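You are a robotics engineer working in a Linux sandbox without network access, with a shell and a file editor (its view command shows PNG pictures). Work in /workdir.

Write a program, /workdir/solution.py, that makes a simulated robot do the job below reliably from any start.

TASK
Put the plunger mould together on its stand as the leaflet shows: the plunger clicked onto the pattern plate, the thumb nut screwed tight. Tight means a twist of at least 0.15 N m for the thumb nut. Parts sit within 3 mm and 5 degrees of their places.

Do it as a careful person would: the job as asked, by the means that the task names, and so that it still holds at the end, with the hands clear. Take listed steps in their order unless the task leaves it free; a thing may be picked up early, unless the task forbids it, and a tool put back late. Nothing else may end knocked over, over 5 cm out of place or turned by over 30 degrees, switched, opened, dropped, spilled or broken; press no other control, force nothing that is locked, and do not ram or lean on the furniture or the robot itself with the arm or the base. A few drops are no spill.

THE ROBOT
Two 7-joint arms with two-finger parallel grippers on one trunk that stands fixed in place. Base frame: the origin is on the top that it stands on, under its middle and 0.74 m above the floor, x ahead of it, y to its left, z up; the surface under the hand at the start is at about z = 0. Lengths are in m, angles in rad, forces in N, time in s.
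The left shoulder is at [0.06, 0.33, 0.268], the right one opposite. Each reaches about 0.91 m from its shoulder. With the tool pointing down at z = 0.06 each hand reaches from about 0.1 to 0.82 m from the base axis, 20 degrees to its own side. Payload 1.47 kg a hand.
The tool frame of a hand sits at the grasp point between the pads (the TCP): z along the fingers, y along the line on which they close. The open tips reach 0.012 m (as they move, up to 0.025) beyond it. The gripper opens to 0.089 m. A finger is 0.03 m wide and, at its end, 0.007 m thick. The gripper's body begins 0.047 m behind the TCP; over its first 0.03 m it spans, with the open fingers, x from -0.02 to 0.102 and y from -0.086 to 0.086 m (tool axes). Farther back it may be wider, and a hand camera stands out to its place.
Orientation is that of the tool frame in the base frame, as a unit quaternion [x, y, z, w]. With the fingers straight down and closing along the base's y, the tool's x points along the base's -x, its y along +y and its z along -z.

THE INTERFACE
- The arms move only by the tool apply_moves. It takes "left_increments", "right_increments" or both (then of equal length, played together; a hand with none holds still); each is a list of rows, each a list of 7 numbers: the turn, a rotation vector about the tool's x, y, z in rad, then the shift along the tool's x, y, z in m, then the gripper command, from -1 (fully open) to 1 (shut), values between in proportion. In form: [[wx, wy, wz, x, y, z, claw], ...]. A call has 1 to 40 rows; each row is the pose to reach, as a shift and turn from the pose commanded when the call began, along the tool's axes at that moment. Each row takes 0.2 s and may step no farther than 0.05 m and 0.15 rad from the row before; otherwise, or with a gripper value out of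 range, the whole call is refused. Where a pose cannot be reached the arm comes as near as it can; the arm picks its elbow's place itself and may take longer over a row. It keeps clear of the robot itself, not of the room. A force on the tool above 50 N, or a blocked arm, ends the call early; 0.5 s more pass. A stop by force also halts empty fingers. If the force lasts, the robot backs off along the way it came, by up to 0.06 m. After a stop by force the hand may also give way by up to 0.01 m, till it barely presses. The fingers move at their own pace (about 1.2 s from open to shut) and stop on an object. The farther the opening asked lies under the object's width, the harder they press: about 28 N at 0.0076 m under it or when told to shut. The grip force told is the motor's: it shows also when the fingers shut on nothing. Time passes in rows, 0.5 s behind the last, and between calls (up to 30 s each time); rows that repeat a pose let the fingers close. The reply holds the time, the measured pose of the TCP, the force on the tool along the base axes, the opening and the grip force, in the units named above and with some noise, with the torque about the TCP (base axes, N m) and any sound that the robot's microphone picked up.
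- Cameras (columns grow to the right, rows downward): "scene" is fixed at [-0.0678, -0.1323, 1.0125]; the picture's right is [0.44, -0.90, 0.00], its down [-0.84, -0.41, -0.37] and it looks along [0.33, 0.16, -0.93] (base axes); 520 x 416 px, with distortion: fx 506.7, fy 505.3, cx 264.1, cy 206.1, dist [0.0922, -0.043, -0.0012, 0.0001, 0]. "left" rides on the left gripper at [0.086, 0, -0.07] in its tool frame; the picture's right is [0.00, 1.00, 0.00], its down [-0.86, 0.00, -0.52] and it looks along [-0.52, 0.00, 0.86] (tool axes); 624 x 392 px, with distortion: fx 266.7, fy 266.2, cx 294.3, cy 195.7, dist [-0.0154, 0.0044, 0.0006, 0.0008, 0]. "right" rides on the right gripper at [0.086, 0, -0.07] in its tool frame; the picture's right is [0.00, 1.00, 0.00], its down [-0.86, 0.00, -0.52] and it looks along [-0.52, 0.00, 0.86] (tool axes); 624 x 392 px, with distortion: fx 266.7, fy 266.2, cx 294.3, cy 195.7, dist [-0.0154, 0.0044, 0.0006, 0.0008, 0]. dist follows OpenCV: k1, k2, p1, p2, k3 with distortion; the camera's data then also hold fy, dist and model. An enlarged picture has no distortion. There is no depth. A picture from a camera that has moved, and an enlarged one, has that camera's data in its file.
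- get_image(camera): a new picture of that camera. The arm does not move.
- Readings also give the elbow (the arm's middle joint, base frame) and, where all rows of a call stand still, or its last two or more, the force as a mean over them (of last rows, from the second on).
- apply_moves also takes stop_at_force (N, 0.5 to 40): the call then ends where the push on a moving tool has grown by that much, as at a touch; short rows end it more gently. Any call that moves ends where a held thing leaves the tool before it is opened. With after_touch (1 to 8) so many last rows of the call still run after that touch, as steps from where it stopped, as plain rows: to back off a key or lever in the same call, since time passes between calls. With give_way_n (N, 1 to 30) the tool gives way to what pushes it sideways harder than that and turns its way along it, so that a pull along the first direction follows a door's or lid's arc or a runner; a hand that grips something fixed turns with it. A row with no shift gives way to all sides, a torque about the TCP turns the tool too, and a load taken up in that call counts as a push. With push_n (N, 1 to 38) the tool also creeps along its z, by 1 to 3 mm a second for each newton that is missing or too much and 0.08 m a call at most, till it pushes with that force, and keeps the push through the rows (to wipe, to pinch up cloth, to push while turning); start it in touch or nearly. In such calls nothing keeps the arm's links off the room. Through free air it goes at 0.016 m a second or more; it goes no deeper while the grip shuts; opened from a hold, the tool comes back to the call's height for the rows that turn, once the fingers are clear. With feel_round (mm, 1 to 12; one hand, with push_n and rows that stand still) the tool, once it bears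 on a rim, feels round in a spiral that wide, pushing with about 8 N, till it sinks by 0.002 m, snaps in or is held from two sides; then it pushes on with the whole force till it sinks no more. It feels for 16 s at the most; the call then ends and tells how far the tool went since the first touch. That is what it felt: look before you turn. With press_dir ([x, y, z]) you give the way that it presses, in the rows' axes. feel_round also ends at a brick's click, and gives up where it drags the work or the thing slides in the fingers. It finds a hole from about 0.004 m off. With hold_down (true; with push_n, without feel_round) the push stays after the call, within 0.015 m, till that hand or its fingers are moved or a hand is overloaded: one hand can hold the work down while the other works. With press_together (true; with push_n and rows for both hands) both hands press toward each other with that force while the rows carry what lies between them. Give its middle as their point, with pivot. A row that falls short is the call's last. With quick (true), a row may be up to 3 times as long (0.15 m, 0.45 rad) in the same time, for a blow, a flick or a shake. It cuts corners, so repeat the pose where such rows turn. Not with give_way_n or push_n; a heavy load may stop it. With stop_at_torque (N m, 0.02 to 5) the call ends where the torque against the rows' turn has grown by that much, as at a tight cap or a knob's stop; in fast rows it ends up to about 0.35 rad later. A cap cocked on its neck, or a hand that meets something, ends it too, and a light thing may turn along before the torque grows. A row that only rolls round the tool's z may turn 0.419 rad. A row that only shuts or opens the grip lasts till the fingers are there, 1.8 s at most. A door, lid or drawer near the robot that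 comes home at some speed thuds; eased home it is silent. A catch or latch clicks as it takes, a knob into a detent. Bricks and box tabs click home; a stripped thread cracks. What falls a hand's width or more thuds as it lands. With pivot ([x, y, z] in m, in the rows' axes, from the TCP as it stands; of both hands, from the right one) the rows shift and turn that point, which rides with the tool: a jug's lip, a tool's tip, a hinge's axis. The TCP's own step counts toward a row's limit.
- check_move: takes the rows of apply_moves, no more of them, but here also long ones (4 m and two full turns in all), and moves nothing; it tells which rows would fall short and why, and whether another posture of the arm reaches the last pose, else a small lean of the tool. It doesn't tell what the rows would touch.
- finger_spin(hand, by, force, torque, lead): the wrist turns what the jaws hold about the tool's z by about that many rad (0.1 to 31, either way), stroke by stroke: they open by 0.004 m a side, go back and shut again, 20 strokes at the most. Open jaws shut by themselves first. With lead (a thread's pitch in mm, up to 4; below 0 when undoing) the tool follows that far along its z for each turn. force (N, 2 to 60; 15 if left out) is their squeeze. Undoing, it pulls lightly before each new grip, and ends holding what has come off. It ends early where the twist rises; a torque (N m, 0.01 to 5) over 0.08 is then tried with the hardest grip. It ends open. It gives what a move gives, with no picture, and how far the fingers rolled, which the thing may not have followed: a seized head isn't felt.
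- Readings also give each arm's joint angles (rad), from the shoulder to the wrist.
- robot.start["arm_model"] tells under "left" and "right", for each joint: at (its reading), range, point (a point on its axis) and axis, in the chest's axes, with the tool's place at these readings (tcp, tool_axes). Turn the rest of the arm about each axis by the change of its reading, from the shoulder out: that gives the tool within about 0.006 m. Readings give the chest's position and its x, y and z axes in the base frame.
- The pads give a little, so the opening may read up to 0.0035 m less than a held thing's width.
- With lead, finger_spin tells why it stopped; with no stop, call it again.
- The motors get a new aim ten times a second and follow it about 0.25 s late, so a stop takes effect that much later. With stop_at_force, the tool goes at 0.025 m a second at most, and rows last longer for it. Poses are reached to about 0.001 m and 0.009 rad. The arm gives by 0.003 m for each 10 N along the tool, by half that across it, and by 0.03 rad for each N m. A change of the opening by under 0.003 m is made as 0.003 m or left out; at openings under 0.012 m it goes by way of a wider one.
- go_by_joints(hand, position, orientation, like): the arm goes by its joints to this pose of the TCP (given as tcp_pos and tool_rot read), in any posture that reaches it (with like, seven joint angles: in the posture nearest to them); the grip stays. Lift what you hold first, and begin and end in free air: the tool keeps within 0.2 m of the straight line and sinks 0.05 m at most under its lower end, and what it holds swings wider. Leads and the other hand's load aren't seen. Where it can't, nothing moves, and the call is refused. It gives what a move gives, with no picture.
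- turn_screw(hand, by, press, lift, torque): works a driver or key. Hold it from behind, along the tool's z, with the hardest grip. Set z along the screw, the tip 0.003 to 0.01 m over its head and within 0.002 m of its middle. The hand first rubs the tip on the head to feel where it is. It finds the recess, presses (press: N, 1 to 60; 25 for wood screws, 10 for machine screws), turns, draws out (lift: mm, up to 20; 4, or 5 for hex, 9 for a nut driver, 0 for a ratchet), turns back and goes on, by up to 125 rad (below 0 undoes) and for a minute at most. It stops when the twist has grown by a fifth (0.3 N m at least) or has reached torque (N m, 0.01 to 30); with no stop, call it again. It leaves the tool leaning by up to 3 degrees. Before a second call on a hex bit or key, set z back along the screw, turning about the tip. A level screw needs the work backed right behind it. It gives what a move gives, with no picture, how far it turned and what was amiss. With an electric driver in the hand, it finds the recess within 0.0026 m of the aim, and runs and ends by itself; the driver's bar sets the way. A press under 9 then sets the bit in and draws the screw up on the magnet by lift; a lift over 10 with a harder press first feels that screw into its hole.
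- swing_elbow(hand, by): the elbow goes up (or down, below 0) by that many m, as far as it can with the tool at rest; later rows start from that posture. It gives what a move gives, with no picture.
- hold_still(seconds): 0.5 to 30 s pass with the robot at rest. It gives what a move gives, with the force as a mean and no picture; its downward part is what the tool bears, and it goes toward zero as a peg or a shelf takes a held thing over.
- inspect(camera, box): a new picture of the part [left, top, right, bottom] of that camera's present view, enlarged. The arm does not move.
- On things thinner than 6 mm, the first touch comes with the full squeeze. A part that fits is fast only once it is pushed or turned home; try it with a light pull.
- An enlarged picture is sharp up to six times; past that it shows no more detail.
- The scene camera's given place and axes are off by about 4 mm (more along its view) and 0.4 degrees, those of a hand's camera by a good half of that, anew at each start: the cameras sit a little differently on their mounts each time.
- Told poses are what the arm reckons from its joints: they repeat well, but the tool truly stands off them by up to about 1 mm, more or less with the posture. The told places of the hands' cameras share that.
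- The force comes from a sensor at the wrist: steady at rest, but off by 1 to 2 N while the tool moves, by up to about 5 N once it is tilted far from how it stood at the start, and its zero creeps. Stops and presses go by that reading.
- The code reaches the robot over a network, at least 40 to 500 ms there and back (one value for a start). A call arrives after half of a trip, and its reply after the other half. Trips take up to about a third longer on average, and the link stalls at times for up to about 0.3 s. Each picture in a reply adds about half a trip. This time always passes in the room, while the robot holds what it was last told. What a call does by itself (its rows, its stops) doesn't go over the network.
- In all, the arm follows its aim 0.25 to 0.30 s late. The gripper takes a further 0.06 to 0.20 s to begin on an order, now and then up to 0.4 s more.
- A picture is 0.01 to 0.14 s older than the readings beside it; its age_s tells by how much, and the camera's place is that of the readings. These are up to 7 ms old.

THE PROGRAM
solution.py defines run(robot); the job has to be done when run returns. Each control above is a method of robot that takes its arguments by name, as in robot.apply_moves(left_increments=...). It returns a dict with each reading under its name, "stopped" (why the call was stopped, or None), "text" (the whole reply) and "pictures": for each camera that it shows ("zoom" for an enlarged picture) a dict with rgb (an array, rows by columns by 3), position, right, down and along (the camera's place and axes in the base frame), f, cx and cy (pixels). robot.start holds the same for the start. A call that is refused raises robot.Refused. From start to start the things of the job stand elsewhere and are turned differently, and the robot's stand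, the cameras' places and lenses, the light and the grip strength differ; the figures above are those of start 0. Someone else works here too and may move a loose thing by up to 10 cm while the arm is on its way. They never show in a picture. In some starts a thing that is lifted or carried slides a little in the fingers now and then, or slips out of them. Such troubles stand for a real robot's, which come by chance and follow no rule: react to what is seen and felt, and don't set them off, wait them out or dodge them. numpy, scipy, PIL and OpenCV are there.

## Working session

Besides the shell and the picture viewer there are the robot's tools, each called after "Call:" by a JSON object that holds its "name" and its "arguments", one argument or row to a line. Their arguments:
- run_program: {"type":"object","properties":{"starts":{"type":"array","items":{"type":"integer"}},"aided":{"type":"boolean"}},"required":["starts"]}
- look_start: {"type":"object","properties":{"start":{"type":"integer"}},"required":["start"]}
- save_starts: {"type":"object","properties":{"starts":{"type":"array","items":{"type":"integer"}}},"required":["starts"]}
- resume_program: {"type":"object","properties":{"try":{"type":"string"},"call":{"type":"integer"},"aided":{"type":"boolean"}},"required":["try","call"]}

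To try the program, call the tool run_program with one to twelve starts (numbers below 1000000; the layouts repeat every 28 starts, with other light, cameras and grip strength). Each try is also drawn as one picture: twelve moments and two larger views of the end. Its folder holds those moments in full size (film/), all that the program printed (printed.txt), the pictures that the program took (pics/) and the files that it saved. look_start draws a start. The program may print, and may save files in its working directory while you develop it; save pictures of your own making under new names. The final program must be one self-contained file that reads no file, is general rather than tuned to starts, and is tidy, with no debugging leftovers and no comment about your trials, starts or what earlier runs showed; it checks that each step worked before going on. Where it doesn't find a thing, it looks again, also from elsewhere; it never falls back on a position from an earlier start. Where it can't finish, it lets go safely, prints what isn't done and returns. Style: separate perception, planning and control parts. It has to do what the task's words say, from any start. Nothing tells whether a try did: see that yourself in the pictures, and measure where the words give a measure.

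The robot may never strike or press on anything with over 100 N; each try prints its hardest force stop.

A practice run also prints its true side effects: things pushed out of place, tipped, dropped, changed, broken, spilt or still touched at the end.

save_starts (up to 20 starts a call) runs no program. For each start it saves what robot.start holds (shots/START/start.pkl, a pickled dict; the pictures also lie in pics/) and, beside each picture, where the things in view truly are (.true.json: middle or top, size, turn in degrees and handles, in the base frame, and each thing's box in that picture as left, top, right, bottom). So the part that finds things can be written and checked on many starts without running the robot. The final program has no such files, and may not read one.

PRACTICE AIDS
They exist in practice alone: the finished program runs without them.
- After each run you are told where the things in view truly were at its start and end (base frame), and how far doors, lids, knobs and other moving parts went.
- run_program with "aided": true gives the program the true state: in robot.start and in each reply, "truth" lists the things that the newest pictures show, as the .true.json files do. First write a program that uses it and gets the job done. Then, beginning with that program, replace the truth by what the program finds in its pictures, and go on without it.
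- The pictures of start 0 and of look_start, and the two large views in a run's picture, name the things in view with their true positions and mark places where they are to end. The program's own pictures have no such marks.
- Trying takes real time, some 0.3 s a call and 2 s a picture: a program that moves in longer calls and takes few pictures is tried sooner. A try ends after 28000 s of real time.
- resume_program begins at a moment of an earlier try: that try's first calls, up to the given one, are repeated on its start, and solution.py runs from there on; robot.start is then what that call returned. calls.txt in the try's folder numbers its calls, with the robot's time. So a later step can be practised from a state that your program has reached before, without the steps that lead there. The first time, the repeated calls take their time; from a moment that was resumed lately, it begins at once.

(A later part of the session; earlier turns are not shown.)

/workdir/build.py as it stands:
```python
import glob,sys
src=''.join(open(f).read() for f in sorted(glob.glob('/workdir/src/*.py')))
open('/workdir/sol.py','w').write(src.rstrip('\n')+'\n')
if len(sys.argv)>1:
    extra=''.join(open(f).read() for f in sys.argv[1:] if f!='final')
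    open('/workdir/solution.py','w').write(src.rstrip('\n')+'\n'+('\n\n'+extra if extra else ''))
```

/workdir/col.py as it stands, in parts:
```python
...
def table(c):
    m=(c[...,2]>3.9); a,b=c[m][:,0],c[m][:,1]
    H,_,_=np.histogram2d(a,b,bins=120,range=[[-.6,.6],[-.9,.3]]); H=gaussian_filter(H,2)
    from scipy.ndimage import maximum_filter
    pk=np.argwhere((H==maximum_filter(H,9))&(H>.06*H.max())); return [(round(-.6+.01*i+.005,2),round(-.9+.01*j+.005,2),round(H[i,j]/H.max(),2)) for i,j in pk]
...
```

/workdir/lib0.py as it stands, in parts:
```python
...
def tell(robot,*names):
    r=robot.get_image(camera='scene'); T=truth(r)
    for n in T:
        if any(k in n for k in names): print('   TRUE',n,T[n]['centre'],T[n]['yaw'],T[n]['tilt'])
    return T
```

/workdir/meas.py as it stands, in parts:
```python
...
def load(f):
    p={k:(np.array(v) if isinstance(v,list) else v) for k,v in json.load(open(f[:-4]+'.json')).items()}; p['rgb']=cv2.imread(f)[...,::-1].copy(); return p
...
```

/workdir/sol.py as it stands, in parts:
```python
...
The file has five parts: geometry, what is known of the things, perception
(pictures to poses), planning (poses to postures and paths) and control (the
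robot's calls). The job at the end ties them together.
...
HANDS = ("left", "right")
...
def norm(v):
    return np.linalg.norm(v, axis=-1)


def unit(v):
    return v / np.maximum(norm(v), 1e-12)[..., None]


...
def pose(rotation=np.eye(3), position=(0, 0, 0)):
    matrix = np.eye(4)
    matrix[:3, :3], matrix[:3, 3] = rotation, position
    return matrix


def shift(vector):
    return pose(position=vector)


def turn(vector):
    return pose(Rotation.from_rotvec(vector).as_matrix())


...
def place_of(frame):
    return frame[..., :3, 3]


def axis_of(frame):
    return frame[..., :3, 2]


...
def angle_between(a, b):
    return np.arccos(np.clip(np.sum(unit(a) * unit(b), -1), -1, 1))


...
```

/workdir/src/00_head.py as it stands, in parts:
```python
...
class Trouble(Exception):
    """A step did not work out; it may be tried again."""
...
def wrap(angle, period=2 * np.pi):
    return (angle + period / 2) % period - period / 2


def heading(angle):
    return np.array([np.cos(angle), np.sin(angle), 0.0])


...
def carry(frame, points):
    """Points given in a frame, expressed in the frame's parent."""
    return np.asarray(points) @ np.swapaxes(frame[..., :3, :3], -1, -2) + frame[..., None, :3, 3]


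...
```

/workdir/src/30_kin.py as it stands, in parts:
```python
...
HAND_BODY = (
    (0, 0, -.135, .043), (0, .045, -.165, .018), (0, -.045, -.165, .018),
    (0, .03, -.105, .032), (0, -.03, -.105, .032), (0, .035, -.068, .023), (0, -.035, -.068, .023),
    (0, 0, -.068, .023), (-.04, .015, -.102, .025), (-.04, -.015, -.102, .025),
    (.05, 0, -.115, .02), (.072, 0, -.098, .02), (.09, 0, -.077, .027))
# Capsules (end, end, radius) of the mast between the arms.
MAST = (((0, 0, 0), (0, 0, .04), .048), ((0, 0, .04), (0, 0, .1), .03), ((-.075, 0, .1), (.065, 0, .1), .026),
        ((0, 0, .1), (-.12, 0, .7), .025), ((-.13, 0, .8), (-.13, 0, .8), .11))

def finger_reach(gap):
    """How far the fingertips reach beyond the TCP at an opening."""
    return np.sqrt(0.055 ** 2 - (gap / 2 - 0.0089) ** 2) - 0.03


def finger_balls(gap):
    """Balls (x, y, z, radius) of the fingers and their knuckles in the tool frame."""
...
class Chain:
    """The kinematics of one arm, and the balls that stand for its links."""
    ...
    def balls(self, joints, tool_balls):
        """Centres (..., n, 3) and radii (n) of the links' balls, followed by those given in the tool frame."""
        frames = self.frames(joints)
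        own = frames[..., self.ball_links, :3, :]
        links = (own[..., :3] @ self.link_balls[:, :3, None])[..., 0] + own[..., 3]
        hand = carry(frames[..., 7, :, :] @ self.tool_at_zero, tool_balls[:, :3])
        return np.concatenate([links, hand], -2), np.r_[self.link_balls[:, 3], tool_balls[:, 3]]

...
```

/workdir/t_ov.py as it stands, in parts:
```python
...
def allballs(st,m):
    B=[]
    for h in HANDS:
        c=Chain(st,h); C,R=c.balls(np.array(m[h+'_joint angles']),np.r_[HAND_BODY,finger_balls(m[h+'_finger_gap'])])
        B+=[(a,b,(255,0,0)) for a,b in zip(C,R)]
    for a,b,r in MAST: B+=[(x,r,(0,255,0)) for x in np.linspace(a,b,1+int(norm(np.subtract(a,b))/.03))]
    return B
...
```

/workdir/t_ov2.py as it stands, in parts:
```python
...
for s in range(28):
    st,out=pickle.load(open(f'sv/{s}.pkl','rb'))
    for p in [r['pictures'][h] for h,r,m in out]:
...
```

View /workdir/v/a.png

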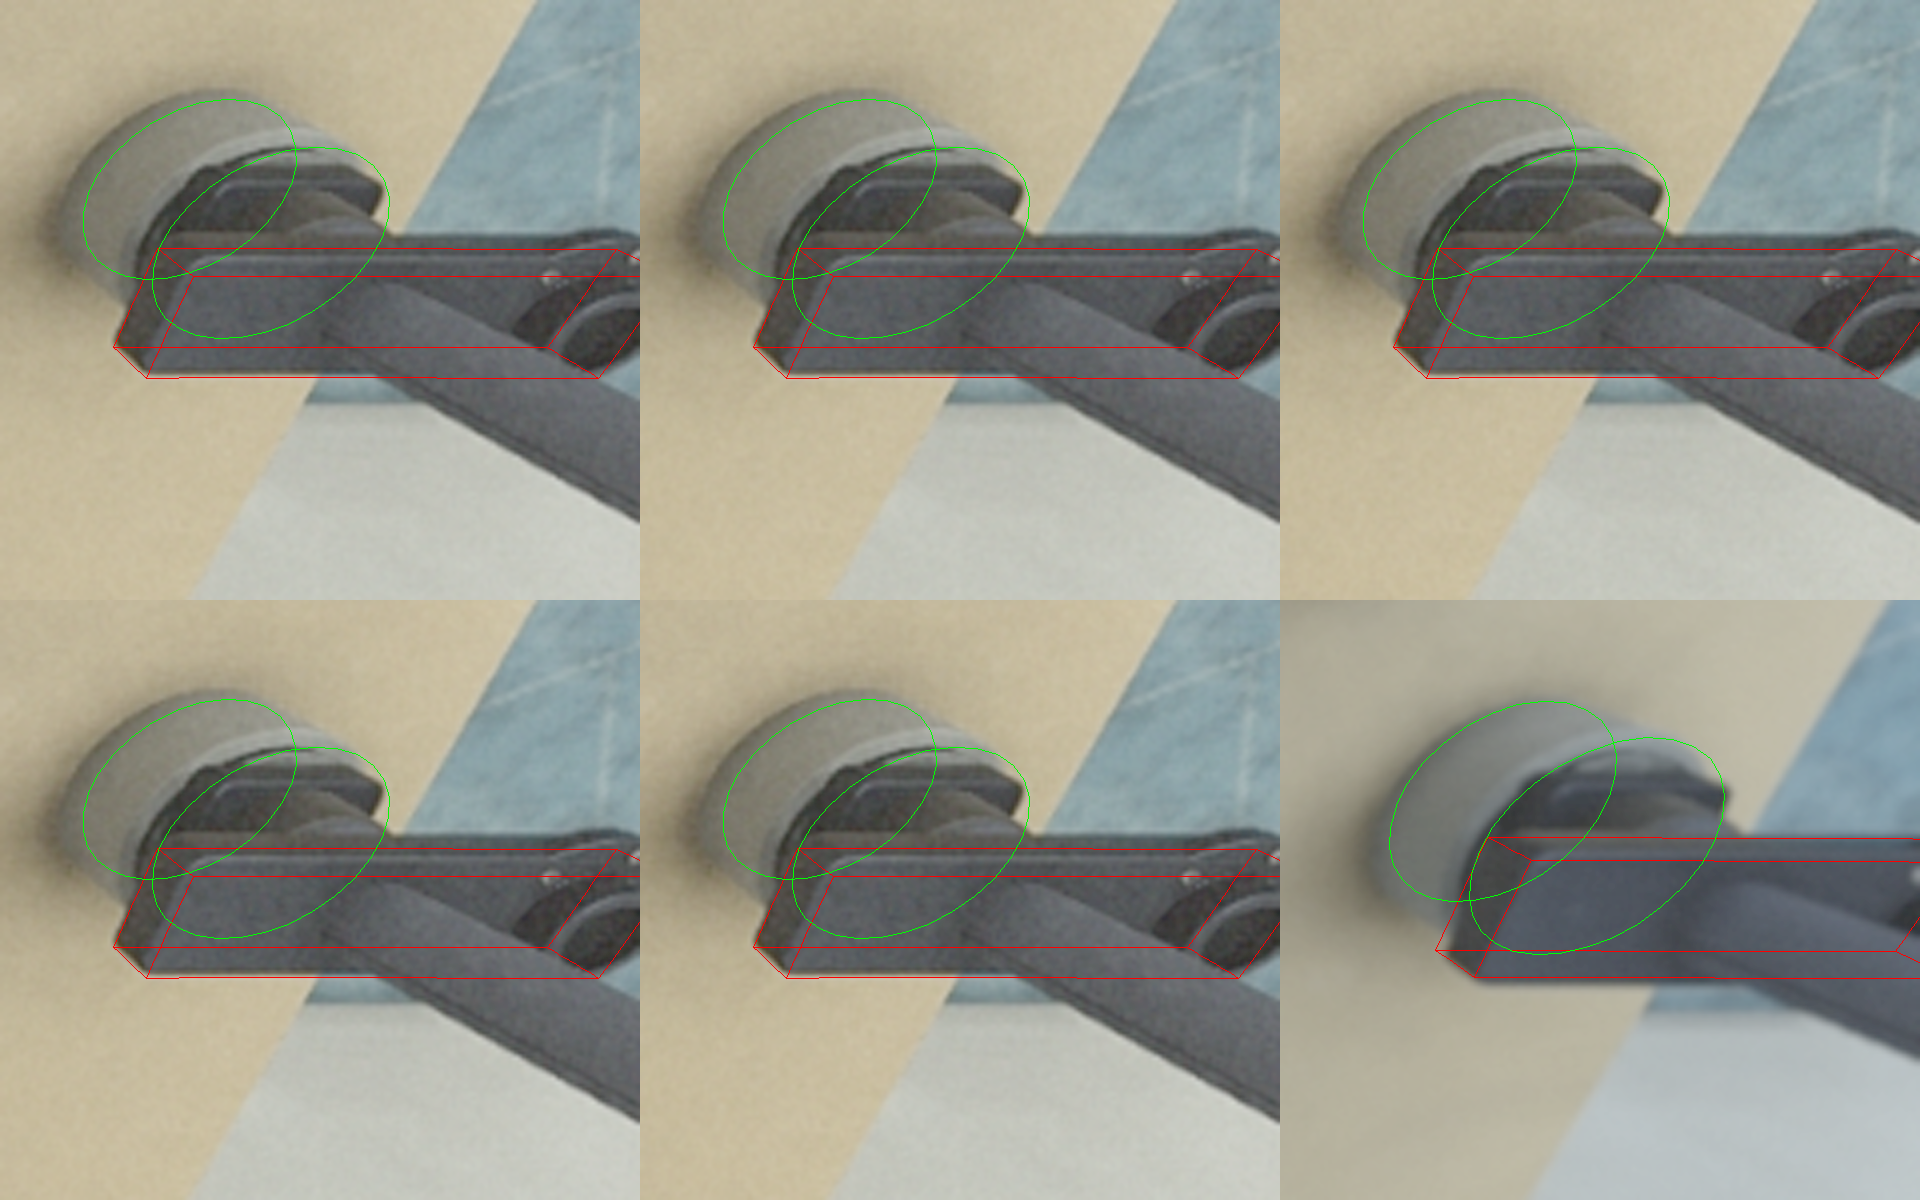

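```bash
cd /workdir; python - <<'E'
s=open('src/30_kin.py').read()
a=s.index('MAST = ('); b=s.index('def finger_reach')
s=s[:a]+'''MAST = (((0, 0, -.03), (0, 0, .02), .052), ((0, 0, .04), (0, 0, .09), .035), ((-.08, 0, .12), (-.08, 0, .12), .03),
        ((-.08, .012, .1), (.07, .012, .1), .017), ((-.08, -.012, .1), (.07, -.012, .1), .017),
        ((0, 0, .1), (-.12, 0, .7), .025), ((-.13, 0, .8), (-.13, 0, .8), .11))


'''+s[b:]
open('src/30_kin.py','w').write(s)
E
cat > src/10_things.py <<'E'

# =============================================================================
# The things: each has its origin in the middle of its underside, z along its axis
# =============================================================================

UPRIGHT, LYING, UPSIDE_DOWN = 0.0, np.pi / 2, np.pi


@dataclass(frozen=True, eq=False)
class Kind:
    """A body of revolution, or a bar or block if it has sides."""
    name: str
    colour: str
    outline_mm: tuple               # (radius, height) from the bottom up
    tilts: tuple = (UPRIGHT,)       # the leans of its axis in which it can rest
    sides: tuple = ()               # half length and half width
    rings_mm: tuple = ()            # (radius, height) of further edges, as round a hole
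    coloured_up_to: float = 1.0

    @property
    def outline(self):
        return np.array(self.outline_mm) / 1000

    @property
    def height(self):
        return self.outline[-1, 1]

    @property
    def radius(self):
        return self.outline[:, 0].max()

    def pieces(self, up_to=1.0):
        """Clouds of points whose convex hulls make up the body."""
        if self.sides:
            x, y = self.sides
            return [np.array(list(itertools.product((-x, x), (-y, y), (0, self.height))))]
        return [np.r_[circle(*low, 20), circle(*high, 20)] for low, high in itertools.pairwise(self.outline)
                if low[1] < high[1] <= up_to]

    def resting(self, xy, yaw=0.0, tilt=UPRIGHT):
        """Its pose on the table, with its middle over xy."""
        frame = turn(Z * yaw) @ turn(Y * tilt)
        lowest = np.min(self.outline[:, 1] * np.cos(tilt) - self.outline[:, 0] * np.sin(tilt))
        middle = axis_of(frame) * self.height / 2
        return shift([xy[0] - middle[0], xy[1] - middle[1], -lowest]) @ frame

    def contains(self, points, skin=0.0):
        """Which points, given in its own frame, lie deeper inside than skin."""
        height = points[..., 2]
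        within = (height > skin) & (height < self.height - skin)
        if self.sides:
            return within & np.all(np.abs(points[..., :2]) < np.subtract(self.sides, skin), -1)
        radii, heights = self.outline[:, 0], self.outline[:, 1] + 1e-9 * np.arange(len(self.outline))
        wall = np.minimum(np.interp(height - skin, heights, radii), np.interp(height + skin, heights, radii))
        return within & (norm(points[..., :2]) < wall - skin)


def circle(radius, height, count):
    angles = np.arange(count) * 2 * np.pi / count
    return np.c_[radius * np.cos(angles), radius * np.sin(angles), np.full(count, height)]


STAND = Kind("stand", "dark or wood", ((45, 0), (45, 14), (22.5, 14), (22.5, 48), (16.5, 48), (14.5, 52)))
PLATE = Kind("pattern plate", "pink", ((23.5, 0), (23.5, 12), (6, 12), (6, 18.4), (5, 19.4)))
PLUNGER = Kind("plunger", "green", ((23.5, 0), (23.5, 12), (5, 12), (5, 84), (4.2, 84), (4.2, 98), (3, 98), (3, 110)),
               tilts=(np.radians(101.8), UPRIGHT), coloured_up_to=0.085)
BARREL = Kind("barrel", "grey", ((27.5, 0), (27.5, 64), (11, 64), (11, 74)), (UPRIGHT, LYING), rings_mm=((5.6, 74),))
SPRING = Kind("spring", "grey", ((7.8, 0), (7.8, 45)), (UPRIGHT, LYING))
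COLLAR = Kind("collar", "yellow", ((12, 0), (12, 10)), rings_mm=((6.55, 10),))
HANDLE = Kind("handle", "green", ((41.5, 0), (41.5, 14)), sides=(0.04, 0.011))
NUT = Kind("thumb nut", "pink", ((7, 0), (7, 4.6), (13.2, 4.6), (13.2, 17), (11.25, 19)))
BLOCK = Kind("peg block", "wood", ((42.5, 0), (42.5, 12)), sides=(0.03, 0.03))
TUB = Kind("tub", "yellow", ((55, 0), (55, 112), (56, 112), (56, 128)))
PARTS = (PLATE, PLUNGER, BARREL, SPRING, COLLAR, HANDLE, NUT)
# The height of each part's underside over the table in the finished mould.
SEAT = {STAND: 0.0, PLATE: 0.048, PLUNGER: 0.060, BARREL: 0.014, SPRING: 0.088, COLLAR: 0.133, HANDLE: 0.144, NUT: 0.158}
# The leaflet's easel, seen from its side: (back from its front edge, height); and its width.
EASEL, EASEL_WIDTH = np.array([(0, 0), (0.134, 0.265), (0.14, 0.265), (0.193, 0)]), 0.42


@dataclass(frozen=True, eq=False)
class Thing:
    """A kind of thing at a pose."""
    kind: Kind
    frame: np.ndarray

    @property
    def middle(self):
        return place_of(self.frame) + axis_of(self.frame) * self.kind.height / 2

    @property
    def tilt(self):
        return angle_between(axis_of(self.frame), Z)

    def moved(self, by):
        return Thing(self.kind, by @ self.frame)

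    def contains(self, points, skin=0.0):
        return self.kind.contains((points - place_of(self.frame)) @ self.frame[:3, :3], skin)

E
cat > src/20_see.py <<'E'

# =============================================================================
# Perception: finding the table, the leaflet and the things
# =============================================================================

# Colours as (log red/green, log blue/green), counted from the table's, and how far they stray.
CHROMA = {"pink": (.70, .64, .30), "yellow": (.10, -.70, .18), "green": (-.81, -.15, .25),
          "wood": (.125, -.16, .07), "neutral": (-.11, .21, .10)}
CELL = 0.005


class Picture:
    """A camera's picture with its geometry."""

    def __init__(self, data, correction=np.zeros(3)):
        self.rgb = data["rgb"]
        self.height, self.width = self.rgb.shape[:2]
        self.position = np.add(data["position"], correction)
        self.axes = np.array([data["right"], data["down"], data["along"]])
        self.focal = np.array([data["f"], data.get("fy", data["f"])])
        self.centre = np.array([data["cx"], data["cy"]])
        self.distortion = np.array(data.get("dist", np.zeros(5)), float)

    def depth(self, points):
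        return (points - self.position) @ self.axes[2]

    def project(self, points):
        """Pixels (column, row) of points; those beside or behind the camera come out far off."""
        local = (points - self.position) @ self.axes.T
        xy = np.clip(local[..., :2] / np.maximum(local[..., 2:], 1e-3), -8, 8)
        k1, k2, p1, p2, k3 = self.distortion
        x, y = np.moveaxis(np.clip(xy, -1.5, 1.5), -1, 0)
        r2 = x * x + y * y
        bend = r2 * (k1 + r2 * (k2 + r2 * k3))
        extra = np.stack([x * bend + 2 * p1 * x * y + p2 * (r2 + 2 * x * x),
                          y * bend + 2 * p2 * x * y + p1 * (r2 + 2 * y * y)], -1)
        return (xy + extra) * self.focal + self.centre

    def inside(self, pixels, border=0):
        return np.all((pixels >= border) & (pixels <= np.array([self.width, self.height]) - 1 - border), -1)

    def ray(self, pixel):
        xy = cv2.undistortPoints(np.reshape((pixel - self.centre) / self.focal, (1, 1, 2)), np.eye(3), self.distortion)
        return np.append(xy, 1) @ self.axes

    def at_height(self, pixel, height):
        ray = self.ray(pixel)
        return self.position + ray * (height - self.position[2]) / min(ray[2], -1e-3)

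    def log_colour(self, blur):
        return np.log(cv2.GaussianBlur(self.rgb.astype(np.float32), (0, 0), blur) + 3)


def sample(image, pixels, outside=0.0):
    """The image's values at the pixels (rows, columns, 2)."""
    return cv2.remap(image, pixels.astype(np.float32), None, cv2.INTER_LINEAR, borderValue=(outside,) * 4)


def paint(mask, clouds, origin=0):
    """Fill the convex hull of each cloud of pixels."""
    for cloud in clouds:
        corners = np.round(np.clip(cloud - origin, -5000, 5000) * 16).astype(np.int32)
        cv2.fillConvexPoly(mask, cv2.convexHull(corners), 1, shift=4)
    return mask


def ball_clouds(picture, centres, radii):
    """The outlines of balls in a picture."""
    sight = unit(centres - picture.position)
    ahead = (sight @ picture.axes[2] > 0.3) & (picture.depth(centres) > 1.2 * radii)
    across = unit(np.cross(sight, picture.axes[1]))
    rim = circle(1, 0, 12)[:, :2] @ np.stack([across, np.cross(sight, across)], 1)
    return picture.project((centres[:, None] + radii[:, None, None] * rim)[ahead])


def table_colour(picture):
    """The commonest (chroma, chroma, log brightness) of a picture on the table ahead of the robot."""
    x, y = np.meshgrid(np.arange(0.1, 0.45, CELL), np.arange(-0.3, 0.4, CELL))
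    colour = sample(picture.log_colour(1.5), picture.project(np.stack([x, y, 0 * x], -1)), np.nan).reshape(-1, 3)
    colour = colour[np.isfinite(colour).all(1) & (colour[:, 1] > 3.6)]
    return np.c_[colour[:, 0] - colour[:, 1], colour[:, 2] - colour[:, 1], colour[:, 1]]


def white_balance(pictures):
    """The table's colour as one camera sees it: the yellower of the two commonest hues, the other being grey."""
    colours = np.concatenate([table_colour(picture) for picture in pictures])
    guesses = colours[::max(1, len(colours) // 300)]
    near = norm(colours[None, ::5, :2] - guesses[:, None, :2]) < 0.05
    greyer = norm(colours[None, ::5, :2] - guesses[:, None, :2] - CHROMA["neutral"][:2]) < 0.05
    best = guesses[np.argmax(near.sum(1) + np.minimum(greyer.sum(1), 20 * near.sum(1)))]
    return np.median(colours[norm(colours[:, :2] - best[:2]) < 0.06], 0)


class View:
    """A hand camera's whole picture, sorted into colours, with the robot left out."""

    def __init__(self, picture, balance, robot_balls):
        self.picture = picture
        colour = picture.log_colour(0.7)
        chroma = colour[..., ::2] - colour[..., 1:2] - balance[:2]
        light = colour[..., 1] - balance[2]
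        masks = {}
        for name, (a, b, stray) in CHROMA.items():
            share = chroma @ np.array([a, b]) / (a * a + b * b)
            masks[name] = (share > 0.5) & (share < 2.3) & (norm(chroma - share[..., None] * (a, b)) < stray)
        masks["table"] = (norm(chroma) < 0.09) & (light > -1.0)
        masks["floor"] = (chroma @ unit(np.array(CHROMA["neutral"][:2])) > 0.42) & (chroma[..., 0] < -0.2) & (light > -1.0)
        dark = (light < -0.55) & (chroma[..., 1] > 0.08) & ~masks["pink"] & ~masks["green"]
        masks["dark or wood"] = dark | masks["wood"]
        masks["grey"] = masks["neutral"] & (light > -0.8)
        self.hidden = paint(np.zeros(light.shape, np.uint8), ball_clouds(picture, *robot_balls)) > 0
        self.hidden[-picture.height // 10:] = True
        self.masks = {name: mask & ~self.hidden for name, mask in masks.items()}

    def from_above(self, name, points):
        """Whether points on the table's plane show a colour."""
        return sample(self.masks[name].astype(np.float32), self.picture.project(points)) > 0.5

E
python build.py; cat > dev.py <<'E'
from sol import *
import pickle,time,sys
np.set_printoptions(precision=3,suppress=True,linewidth=200)
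def rballs(st,m):
    C=[];R=[]
    for h in HANDS:
        c=Chain(st,h); a,b=c.balls(np.array(m[h+'_joint angles']),np.r_[HAND_BODY,finger_balls(m[h+'_finger_gap'])]); C+=list(a);R+=list(b*1.15+.001)
        C.append(c.foot); R.append(.072)
    for a,b,r in MAST:
        for x in np.linspace(a,b,2+int(norm(np.subtract(a,b))/.02)): C.append(x);R.append(r+.005)
    return np.array(C),np.array(R)
def views(s):
    st,out=pickle.load(open(f'sv/{s}.pkl','rb')); V=[]
    for hh in HANDS:
        ps=[(Picture(r['pictures'][h]),m) for h,r,m in out if h==hh]
        bal=white_balance([p for p,m in ps]); V+=[View(p,bal,rballs(st,m)) for p,m in ps]; V[-1].bal=bal
    T={}
    for r in [st]+[r for h,r,m in out]:
        for t in r['truth']: T[t['name']]=t
    return st,V,T
def classmap(v):
    im=v.picture.rgb//3
    for n,c in (('table',(120,100,60)),('floor',(0,0,200)),('grey',(230,230,230)),('dark or wood',(0,160,160)),('wood',(255,120,0)),('pink',(255,0,200)),('yellow',(255,255,0)),('green',(0,255,0))): im[v.masks[n]]=c
    return im
def grid(ims,c,out='v/a.png'):
    ims=list(ims); ims+=[ims[0]*0]*(-len(ims)%c)
    cv2.imwrite(out,np.vstack([np.hstack(ims[i:i+c]) for i in range(0,len(ims),c)])[...,::-1])
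E
python - <<'E'
from dev import *
ims=[]
for s in range(28):
    st,V,T=views(s); print(s,V[3].bal,V[7].bal)
    if s in (16,20,7): ims+=[classmap(V[i]) for i in (1,2,6)]
grid(ims,3)
E
```

```text
0 [ 0.074 -0.22   4.913] [ 0.072 -0.231  4.829]
1 [ 0.08  -0.28   4.664] [ 0.073 -0.289  4.844]
2 [ 0.042 -0.209  4.792] [ 0.058 -0.231  4.733]
3 [ 0.07  -0.266  4.901] [ 0.071 -0.26   4.943]
4 [ 0.103 -0.272  5.004] [ 0.114 -0.283  4.887]
5 [ 0.113 -0.278  4.83 ] [ 0.066 -0.252  4.783]
6 [ 0.058 -0.223  4.914] [ 0.035 -0.222  4.882]
7 [ 0.073 -0.229  4.827] [ 0.051 -0.197  4.864]
8 [ 0.102 -0.253  4.855] [ 0.105 -0.22   4.979]
9 [ 0.024 -0.239  4.879] [ 0.039 -0.238  4.693]
10 [ 0.076 -0.233  4.857] [ 0.068 -0.259  4.83 ]
11 [ 0.042 -0.18   4.77 ] [ 0.053 -0.235  4.763]
12 [ 0.065 -0.287  4.828] [ 0.114 -0.343  4.813]
13 [ 0.072 -0.231  4.646] [ 0.123 -0.282  4.74 ]
14 [ 0.103 -0.255  4.908] [ 0.08  -0.235  4.877]
15 [ 0.009 -0.177  4.963] [ 0.043 -0.212  4.877]
16 [ 0.092 -0.275  4.687] [ 0.103 -0.257  4.836]
17 [ 0.072 -0.267  4.79 ] [ 0.099 -0.278  4.854]
18 [ 0.108 -0.287  4.762] [ 0.117 -0.306  4.68 ]
19 [ 0.118 -0.268  4.967] [ 0.075 -0.241  4.928]
20 [ 0.042 -0.203  4.742] [ 0.071 -0.238  4.736]
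21 [ 0.088 -0.265  4.919] [ 0.152 -0.261  4.884]
22 [ 0.059 -0.183  4.78 ] [ 0.109 -0.214  4.755]
23 [ 0.033 -0.197  4.808] [ 0.029 -0.217  4.782]
24 [ 0.073 -0.252  4.844] [ 0.108 -0.276  4.788]
25 [ 0.118 -0.265  5.046] [ 0.096 -0.253  4.805]
26 [ 0.05  -0.231  4.68 ] [ 0.059 -0.253  4.771]
27 [ 0.038 -0.208  4.716] [ 0.065 -0.212  4.866]
```

View /workdir/v/a.png

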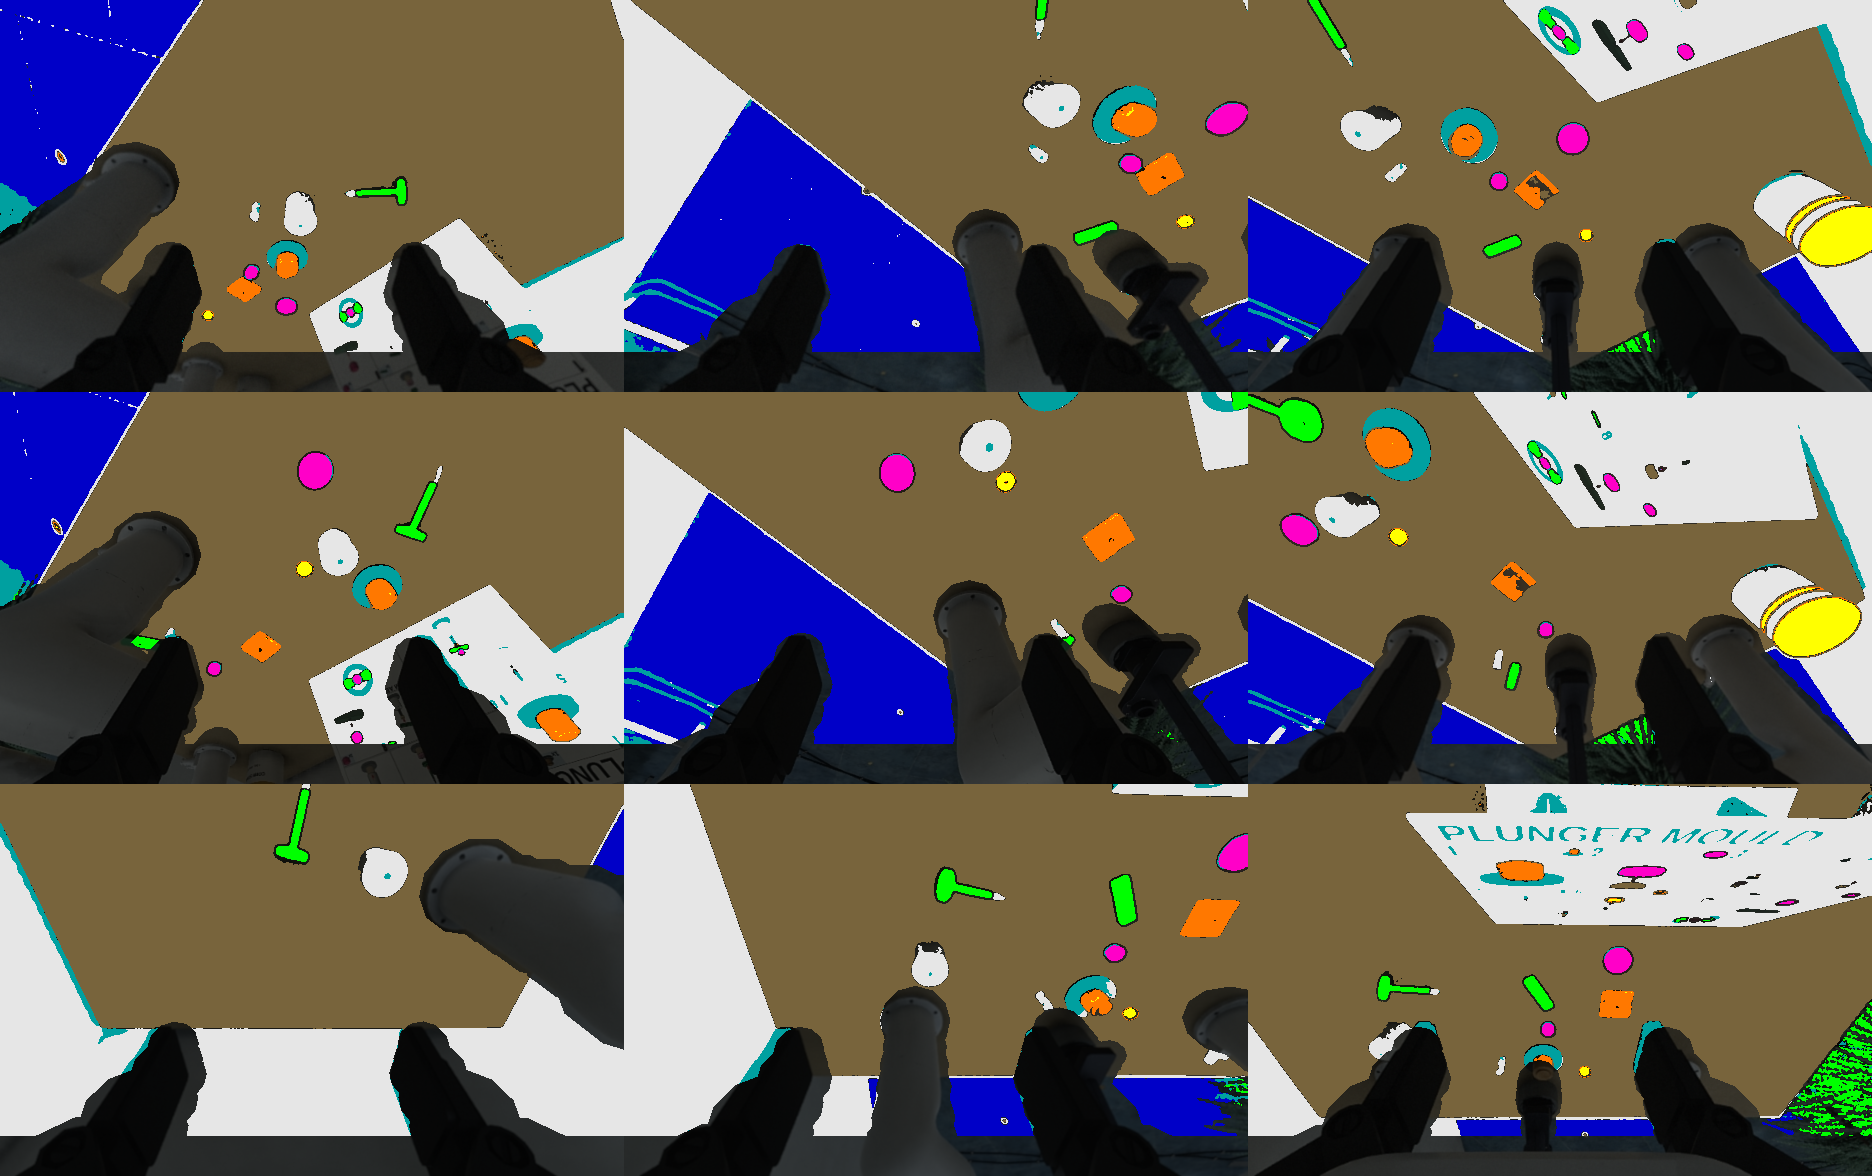

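```bash
cd /workdir; python - <<'E'
s=open('src/10_things.py').read()
s=s.replace("    coloured_up_to: float = 1.0\n","    coloured: tuple = (0, 1)        # the heights between which it has its colour\n")
s=s.replace("def pieces(self, up_to=1.0):","def pieces(self, heights=(0, 1)):").replace("if low[1] < high[1] <= up_to]","if heights[0] <= low[1] < high[1] <= heights[1]]")
s=s.replace("coloured_up_to=0.085","coloured=(0, 0.085)").replace("(56, 112), (56, 128)))","(56, 112), (56, 128)), coloured=(0.11, 1))")
s=s.replace('''    def moved(self, by):''','''    @property
    def yaw(self):
        return np.arctan2(-self.frame[0, 1], self.frame[1, 1])

    def pieces(self, heights=(0, 1)):
        return [carry(self.frame, piece) for piece in self.kind.pieces(heights)]

    def moved(self, by):''')
open('src/10_things.py','w').write(s)
s=open('src/20_see.py').read()
s=s.replace('"wood": (.125, -.16, .07)','"wood": (.125, -.15, .09)')
s=s.replace('(share > 0.5) & (share < 2.3)','(share > (0.38 if name == "neutral" else 0.5)) & (share < 2.3)')
s=s.replace('''        return sample(self.masks[name].astype(np.float32), self.picture.project(points)) > 0.5
''','''        return sample(self.masks[name].view(np.uint8), self.picture.project(points)) > 0

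    def covered_by(self, clouds, border):
        """The pixels that convex bodies cover, and a border round them."""
        pixels = [self.picture.project(cloud) for cloud in clouds if self.picture.depth(cloud).max() > 0.02]
        mask = paint(np.zeros(self.hidden.shape, np.uint8), pixels)
        return cv2.dilate(mask, np.ones((2 * border + 1,) * 2, np.uint8)) > 0
''').replace("def from_above(self","def shows(self").replace('"""Whether points on the table\'s plane show a colour."""','"""Whether the picture has a colour where the points (rows, columns, 3) would be."""')
s+='''
@dataclass(frozen=True)
class Table:
    """The table's edges (outward normal, distance, whether a wall stands there) and the leaflet's easel."""
    edges: tuple
    easel: np.ndarray

    def beyond(self, points):
        """How far points lie beyond the nearest edge; below zero on the table."""
        return np.max([points @ normal - distance for normal, distance, _ in self.edges], 0)

    def easel_corners(self):
        return carry(self.easel, [(back, side * EASEL_WIDTH / 2, height) for back, height in EASEL for side in (-1, 1)])

    def easel_distance(self, points):
        local = (points - place_of(self.easel)) @ self.easel[:3, :3]
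        normals = unit(np.diff(EASEL, axis=0)[:, ::-1] * (-1, 1))
        outside = np.max(local[..., ::2] @ normals.T - np.sum(EASEL[:-1] * normals, 1), -1)
        beside = np.abs(local[..., 1]) - EASEL_WIDTH / 2
        return np.where((outside > 0) & (beside > 0), np.hypot(outside, beside), np.maximum(outside, beside))


def find_table(views):
    """The table's rectangle, which of its edges have a wall, and the easel on it."""
    x, y = np.meshgrid(np.arange(-0.8, 1.3, CELL), np.arange(-1.2, 1.2, CELL))
    ground = np.stack([x, y, 0 * x], -1)
    top = np.any([view.shows("table", ground) for view in views], 0)
    solid = cv2.morphologyEx(top.view(np.uint8), cv2.MORPH_OPEN, np.ones((7, 7), np.uint8))
    count, labels, stats, _ = cv2.connectedComponentsWithStats(solid)
    if count < 2:
        raise Trouble("the table is not in view")
    cells = ground[labels == 1 + np.argmax(stats[1:, cv2.CC_STAT_AREA])]
    angle = np.radians(cv2.minAreaRect(cells[:, :2].astype(np.float32))[2])
    edges = []
    for quarter in range(4):
        normal, along = heading(angle + quarter * np.pi / 2), heading(angle + (quarter + 1) * np.pi / 2)
        distance = np.quantile(cells @ normal, 0.998)
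        strip = (np.linspace((cells @ along).min(), (cells @ along).max(), 80)[:, None, None] * along
                 + (distance + np.linspace(0.03, 0.15, 8))[:, None] * normal)
        open_room = sum(view.shows(name, strip).sum() for view in views for name in ("floor", "green"))
        wall = sum(view.shows("grey", strip).sum() for view in views)
        edges.append((normal, distance, open_room < 0.2 * wall + 20))
    off_table = Table(tuple(edges), None).beyond(ground) > 0
    return Table(tuple(edges), find_easel(views, ground[::2, ::2], top[::2, ::2], off_table[::2, ::2]))


def find_easel(views, ground, top, off_table):
    """The easel's pose: in the middle of its front edge, with x toward its back."""
    half = EASEL_WIDTH / 2
    offsets = ground[:51, :51] - ground[25, 25]
    guesses = []
    for yaw in np.radians(np.arange(0, 360, 5)):
        back, side = offsets @ heading(yaw), np.abs(offsets @ heading(yaw + np.pi / 2))
        under, before = [(side < half) & (back > low) & (back < high) for low, high in ((0, 0.1), (-0.03, 0))]
        score = (cv2.filter2D((~top & ~off_table).astype(np.float32), -1, under / under.sum())
                 + cv2.filter2D(top.astype(np.float32), -1, before / before.sum()))
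        guesses.append((score.max(), *ground[np.unravel_index(score.argmax(), score.shape)][:2], yaw))

    face = lambda side, share: (share * EASEL[1, 0], side, share * EASEL[1, 1])
    rim = [(side * half, share, side, 0) for side in (-1, 1) for share in np.linspace(0.03, 0.6, 12)]
    rim += [(side, 0, 0, -1) for side in np.linspace(-half, half, 16)]
    inner = np.array([face(s - step * ds, share - 3.4 * step * dh) for s, share, ds, dh in rim for step in (.003, .009, .02, .04)])
    outer = np.array([np.add(face(s, share), (step * dh, step * ds, 0)) for s, share, ds, dh in rim for step in (.003, .009, .02, .04)])

    def fit(guess):
        frame = shift([*guess[:2], 0]) @ turn(Z * guess[2])
        seen = sum(view.shows("table", carry(frame, np.stack([outer, inner]))).sum(1) for view in views)
        return seen[0] - 2.0 * seen[1], frame

    best = max((np.array(guess[1:]) for guess in sorted(guesses)[-6:]), key=lambda guess: fit(guess)[0])
    for step in (0.03, 0.02, 0.02, 0.01, 0.01, 0.005, 0.005, 0.002):
        near = [best + step * (a * heading(best[2]) / 2 + b * heading(best[2] + np.pi / 2) + 3 * c * Z)
                for a, b, c in itertools.product((0, -1, 1), repeat=3)]
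        best = max(near, key=lambda guess: fit(guess)[0])
    return fit(best)[1]


class Search:
    """Looks for things in views by laying their outlines over the patches of their colour."""

    def __init__(self, views, table):
        self.views, self.table = views, table
        self.blind, self.off_table = [], []
        for view in views:
            self.blind.append(view.hidden | view.covered_by([table.easel_corners()], 4))
            columns, rows = np.meshgrid(np.arange(view.picture.width), np.arange(view.picture.height))
            rays = np.dstack([(np.dstack([columns, rows]) - view.picture.centre) / view.picture.focal, 1 + 0 * rows]) @ view.picture.axes
            ground = view.picture.position - rays * view.picture.position[2] / np.minimum(rays[..., 2:], -1e-3)
            self.off_table.append(table.beyond(ground) > -0.012)

    def explain(self, things):
        """Leave out of further searches what these things cover."""
        for blind, view in zip(self.blind, self.views):
            blind |= view.covered_by([piece for thing in things for piece in thing.pieces()], 1)

    def evidence(self, index, colours):
        """+1 where a view has one of the colours, -1 where it has none, 0 where it cannot tell."""
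        mask = np.any([self.views[index].masks[colour] for colour in colours], 0).view(np.uint8)
        mask = cv2.morphologyEx(mask, cv2.MORPH_CLOSE, np.ones((3, 3), np.uint8))
        blind = self.blind[index] | (self.off_table[index] & bool(set(colours) - {"yellow", "pink"}))
        return np.where(blind, 0, 2.0 * mask - 1).astype(np.float32)

    @staticmethod
    def match(picture, evidence, things, reach):
        """Slide the things' outline by up to reach (m). Gives (agreement, share in view, pixels, the things there)."""
        pieces = [piece for thing in things for piece in thing.pieces(thing.kind.coloured)]
        middle = pieces[0].mean(0)
        spot = picture.project(middle)
        if min(picture.depth(piece).min() for piece in pieces) < 0.04 or not picture.inside(spot):
            return 0.0, 0.0, 0, things
        clouds = [picture.project(piece) for piece in pieces]
        low, high = np.concatenate(clouds).min(0), np.concatenate(clouds).max(0)
        scale = max(1.0, (high - low).max() / 70)
        rim = max(2, round(0.1 * (high - low).min() / scale))
        slide = int(np.ceil(reach * picture.focal[0] / picture.depth(middle) / scale))
        origin = low / scale - rim - 1
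        size = np.ceil((high - low) / scale).astype(int) + 2 * rim + 3
        inner = paint(np.zeros(size[::-1] * 3, np.uint8), [(cloud / scale - origin) * 3 + 1 for cloud in clouds])
        inner = cv2.resize(inner.astype(np.float32), size, interpolation=cv2.INTER_AREA)
        outer = cv2.dilate(inner, np.ones((2 * rim + 1,) * 2)) - inner
        window = cv2.warpAffine(evidence, np.c_[scale * np.eye(2), (origin - slide) * scale], size + 2 * slide,
                                flags=cv2.INTER_LINEAR | cv2.WARP_INVERSE_MAP)
        weights = inner / inner.sum() - outer / outer.sum()
        _, best, _, (column, row) = cv2.minMaxLoc(cv2.matchTemplate(window, weights, cv2.TM_CCORR))
        seen = np.abs(window[row:row + size[1], column:column + size[0]]) > 0.01
        moved = picture.at_height(spot + (np.array([column, row]) - slide) * scale, middle[2]) - middle
        return (best / max(np.sum(np.abs(weights) * seen), 0.5), np.sum(inner * seen) / inner.sum(),
                inner.sum() * scale ** 2, [thing.moved(shift(moved)) for thing in things])

    def proposals(self, picture, evidence, kind, riders):
        """For each patch of the right colour and size, the best fit in each way of resting."""
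        _, _, stats, centres = cv2.connectedComponentsWithStats((evidence > 0).view(np.uint8))
        for area, centre in zip(stats[1:, cv2.CC_STAT_AREA], centres[1:]):
            for tilt in kind.tilts:
                def lay(xy, yaw):
                    frame = kind.resting(xy, yaw, tilt)
                    return [Thing(kind, frame)] + [rider.moved(frame) for rider in riders]

                def fit(yaw, xy):
                    middle = np.mean([piece.mean(0) for piece in lay((0, 0), yaw)[0].pieces(kind.coloured)], 0)
                    xy = (picture.at_height(centre, middle[2]) - middle)[:2] if xy is None else xy
                    return (*self.match(picture, evidence, lay(xy, yaw), 0.3 * size), yaw)

                size = max(2 * kind.radius, kind.height, *(rider.middle[2] for rider in riders))
                spot = picture.at_height(centre, kind.height / 2)
                pixels = 2 * kind.radius * kind.height * (picture.focal[0] / norm(spot - picture.position)) ** 2
                if area < max(12, 0.1 * pixels) or self.table.beyond(spot) > 0.03:
                    continue
                turns = tilt not in (UPRIGHT, UPSIDE_DOWN) or kind.sides
                merit = lambda found: found[0] * np.sqrt(found[1])
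                best = max((fit(yaw, None) for yaw in np.radians(np.arange(0, 360, 20) if turns else [0])), key=merit)
                if best[0] > 0.25:
                    for step in (0.17, 0.08, 0.04) if turns else (0,):
                        best = max((fit(best[4] + change, best[3][0].middle) for change in {0, -step, step}), key=merit)
                    if best[0] > 0.45 and best[1] > 0.3:
                        yield best[3]

    def find(self, kind, riders=(), expected=None):
        """The thing of this kind that the views bear out best, or None. Riders sit on it, given in its frame."""
        colours = {kind.colour} | {rider.kind.colour for rider in riders}
        views = [(view.picture, self.evidence(index, colours)) for index, view in enumerate(self.views)]
        best_support, best = 0.0, None
        tried = []
        for things in (found for view in views for found in self.proposals(*view, kind, riders)):
            if any(np.allclose(things[0].frame[:3, 2:], other[:3, 2:], atol=0.003) for other in tried):
                continue
            tried.append(things[0].frame)
            fits = [self.match(*view, things, 0.008) for view in views]
            weights = [share ** 2 * min(1.0, np.sqrt(pixels) / 20) for _, share, pixels, _ in fits]
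            support = sum(weight * (fit[0] - 0.55) for weight, fit in zip(weights, fits))
            if expected is not None and norm(things[0].middle - expected.middle) < 0.015 and abs(things[0].tilt - expected.tilt) < 0.3:
                support += 0.08
            if support > max(best_support, 0.04) and self.table.beyond(things[0].middle) < 0:
                trust = [fit[1] ** 2 * fit[2] * max(fit[0] - 0.45, 0) ** 2 for fit in fits]
                middle = np.average([fit[3][0].middle for fit in fits], 0, trust)
                best_support, best = support, things[0].moved(shift(middle - things[0].middle))
        return best

'''
open('src/20_see.py','w').write(s)
E
python build.py; sed -i 's/R+=list(b\*1.15+.001)/R+=list(b*1.1+.003)/' dev.py; cat >> dev.py <<'E'
NAMES={STAND:'mould stand',PLATE:'pattern plate',PLUNGER:'plunger',BARREL:'mould barrel',SPRING:'coil spring',COLLAR:'spring collar',HANDLE:'cross handle',NUT:'thumb nut',BLOCK:'peg block',TUB:'sealed corn starch tub'}
E
cat > t_sv.py <<'E'
from dev import *
W={}
for s in (map(int,sys.argv[1:]) if sys.argv[1:] else range(28)):
    st,V,T=views(s); t0=time.time(); tb=find_table(V); t1=time.time()
    L=T['leaflet']; c=carry(tb.easel,[[.0965,0,0]])[0]
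    msg=f"{s} "+' '.join(f"{np.degrees(np.arctan2(n[1],n[0])):.0f}:{d:.3f}{'W' if w else ''}" for n,d,w in tb.edges)+f" easel {(c[:2]-L['centre'][:2])*1000//1} {wrap(np.degrees(np.arctan2(tb.easel[1,0],tb.easel[0,0]))-90-L['yaw'],360):.0f} |"
    S=Search(V,tb); F={}
    for k in (TUB,STAND,BLOCK,PLATE,NUT,COLLAR,PLUNGER,HANDLE,BARREL,SPRING):
        f=S.find(k); t=T.get(NAMES[k])
        if f is not None: S.explain([f]); F[k.name]=f.frame
        if f is None: msg+=f' {k.name[:4]}:NONE'
        elif t is None: msg+=f' {k.name[:4]}@{f.middle[:2].round(2)}'
        else:
            msg+=f' {norm(f.middle[:2]-t["centre"][:2])*1000:.0f}'
            if abs(np.degrees(f.tilt)-t['tilt'])>15: msg+='TILT'
            if k is HANDLE: msg+=f'/{wrap(np.degrees(f.yaw)-t["yaw"],180):.0f}'
    print(msg,f'{t1-t0:.1f} {time.time()-t1:.1f}s'); W[s]=(tb.edges,tb.easel,F)
if not sys.argv[1:]: pickle.dump(W,open('worlds.pkl','wb'))
E
python t_sv.py
```

```text
0 90:0.565W 180:0.060 -90:0.725 -0:0.790W easel [ 1. -1.] 1 | tub@[ 0.65 -0.56] 1 1 1 1 1 1 1/0 1 1 0.6 1.7s
1 90:0.521W 180:0.111 -90:0.772 -0:0.737W easel [-1.  0.] 0 | 1 4 3 2 4 2 4 2/-2 1 2 0.6 1.6s
2 90:0.715W 180:0.115 -90:0.570 -0:0.735W easel [ 0. -1.] 0 | tub@[ 0.6 -0.4] 2 1 2 1 1 0 1/-0 6 1 0.6 1.7s
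3 45:1.014W 135:0.313 -135:0.272 -45:0.541W easel [ 0. -1.] 1 | tub@[ 0.21 -0.36] 1 2 1 1 1 1 1/2 1 1 0.6 1.6s
4 90:0.463W 180:0.065 -90:0.830 -0:0.790W easel [1. 1.] 0 | 4 2 2 2 1 3 1 3/1 1 2 0.6 1.7s
5 0:0.785W 90:0.470W 180:0.070 -90:0.825 easel [ 0. -4.] -0 | tub@[ 0.64 -0.65] 3 1 5 3 4 5 2/1 5 4 0.6 1.9s
6 45:1.018W 135:0.322 -135:0.276 -45:0.537W easel [ 1. -2.] 0 | tub@[ 0.21 -0.35] 2 2 2 1 1 1 1/-2 3 1 0.6 1.7s
7 45:0.968W 135:0.268 -135:0.325 -45:0.586W easel [ 1. -4.] -1 | tub@[ 0.21 -0.43] 1 1 1 2 0 1 1/2 1 1 0.6 1.6s
8 45:1.016W 135:0.320 -135:0.268 -45:0.535W easel [ 3. -5.] -1 | tub@[ 0.21 -0.35] 3 4 3 1 4 3 3/-1 2 4 0.6 1.8s
9 45:1.015W 135:0.315 -135:0.270 -45:0.537W easel [ 2. -3.] -0 | tub@[ 0.21 -0.35] 1 3 2 1 2 1 2/-1 1 0 0.5 2.0s
10 90:0.720W 180:0.065 -90:0.570 -0:0.785W easel [2. 1.] 0 | tub@[ 0.65 -0.4 ] 2 4 4 1 6 1 2/-0 1 1 0.5 1.6s
11 90:0.660W 180:0.065 -90:0.630 -0:0.790W easel [3. 0.] -0 | 10 3 1 3 1 1 1 1/-0 2 1 0.6 2.1s
12 90:0.670W 180:0.115 -90:0.620 -0:0.740W easel [ 1. -4.] -0 | tub@[ 0.6  -0.45] 2 3 2 2 0 4 2/-1 3 3 0.6 2.0s
13 90:0.615W 180:0.110 -90:0.665 -0:0.735W easel [ 4. -5.] 0 | tub@[ 0.6 -0.5] 2 5 2 1 2 2 2/3 3 2 0.6 1.3s
14 90:0.475W 180:0.065 -90:0.830 -0:0.790W easel [2. 0.] 0 | 7 2 3 2 0 2 2 2/2 5 1 0.6 1.6s
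15 0:0.785W 90:0.670W 180:0.065 -90:0.615 easel [1. 0.] -1 | tub@[ 0.64 -0.45] 1 2 2 2 1 2 1/-1 1 1 0.6 1.7s
16 45:1.018W 135:0.318 -135:0.269 -45:0.537W easel [ 2. -3.] -0 | tub@[ 0.21 -0.35] 2 2 0 0 1 0 1/3 1 1 0.6 1.7s
17 90:0.468W 180:0.061 -90:0.818 -0:0.784W easel [-1. -4.] -0 | tub@[ 0.65 -0.65] 2 1 1 2 3 4 0/-1 1 0 0.6 1.7s
18 0:0.685W 90:0.561W -180:0.169 -90:0.731 easel [-1. -1.] 0 | 2 2 1 4 3 2 2 1/-1 7 3 0.6 1.7s
19 45:1.011W 135:0.318 -135:0.269 -45:0.537W easel [ 0. -2.] -0 | tub@[ 0.22 -0.35] 1 1 2 1 3 3 2/1 3 6 0.6 1.7s
20 90:0.620W 180:0.115 -90:0.660 -0:0.745W easel [ 3. -3.] 1 | tub:NONE 4 5 2 2 9 1 1/0 2 4 0.5 2.1s
21 0:0.687W 90:0.872W -180:0.161 -90:0.416 easel [4. 3.] -0 | 2 7 4 5 5 5 3 2/0 2 5 0.5 1.2s
22 0:0.785W 90:0.459W -180:0.068 -90:0.828 easel [ 2. -1.] 0 | 6 3 1 1 1 2 2 2/4 3 1 0.5 1.3s
23 90:0.715W 180:0.110 -90:0.575 -0:0.735W easel [1. 2.] -0 | tub@[ 0.6 -0.4] 3 3 2 3 4 2 2/1 2 3 0.5 1.1s
24 90:0.665W 180:0.055 -90:0.615 -0:0.785W easel [ 3. -1.] 0 | tub@[ 0.65 -0.45] 2 6 6 4 3 6 4/1 2 3 0.5 1.2s
25 45:0.587W 135:0.450W -135:0.263 -45:0.823 easel [0. 3.] -1 | tub@[ 0.77 -0.14] 3 1 5 4 1 3 2/0 4 3 0.5 1.6s
26 90:0.505W 180:0.115 -90:0.780 -0:0.740W easel [ 1. -1.] -1 | 5 3 3 1 0 3 2 1/-1 1 2 0.5 1.8s
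27 45:0.969W 135:0.265 -135:0.318 -45:0.590W easel [3. 0.] -1 | tub@[ 0.21 -0.42] 2 4 1 2 2 2 1/-1 1 1 0.5 1.6s
```

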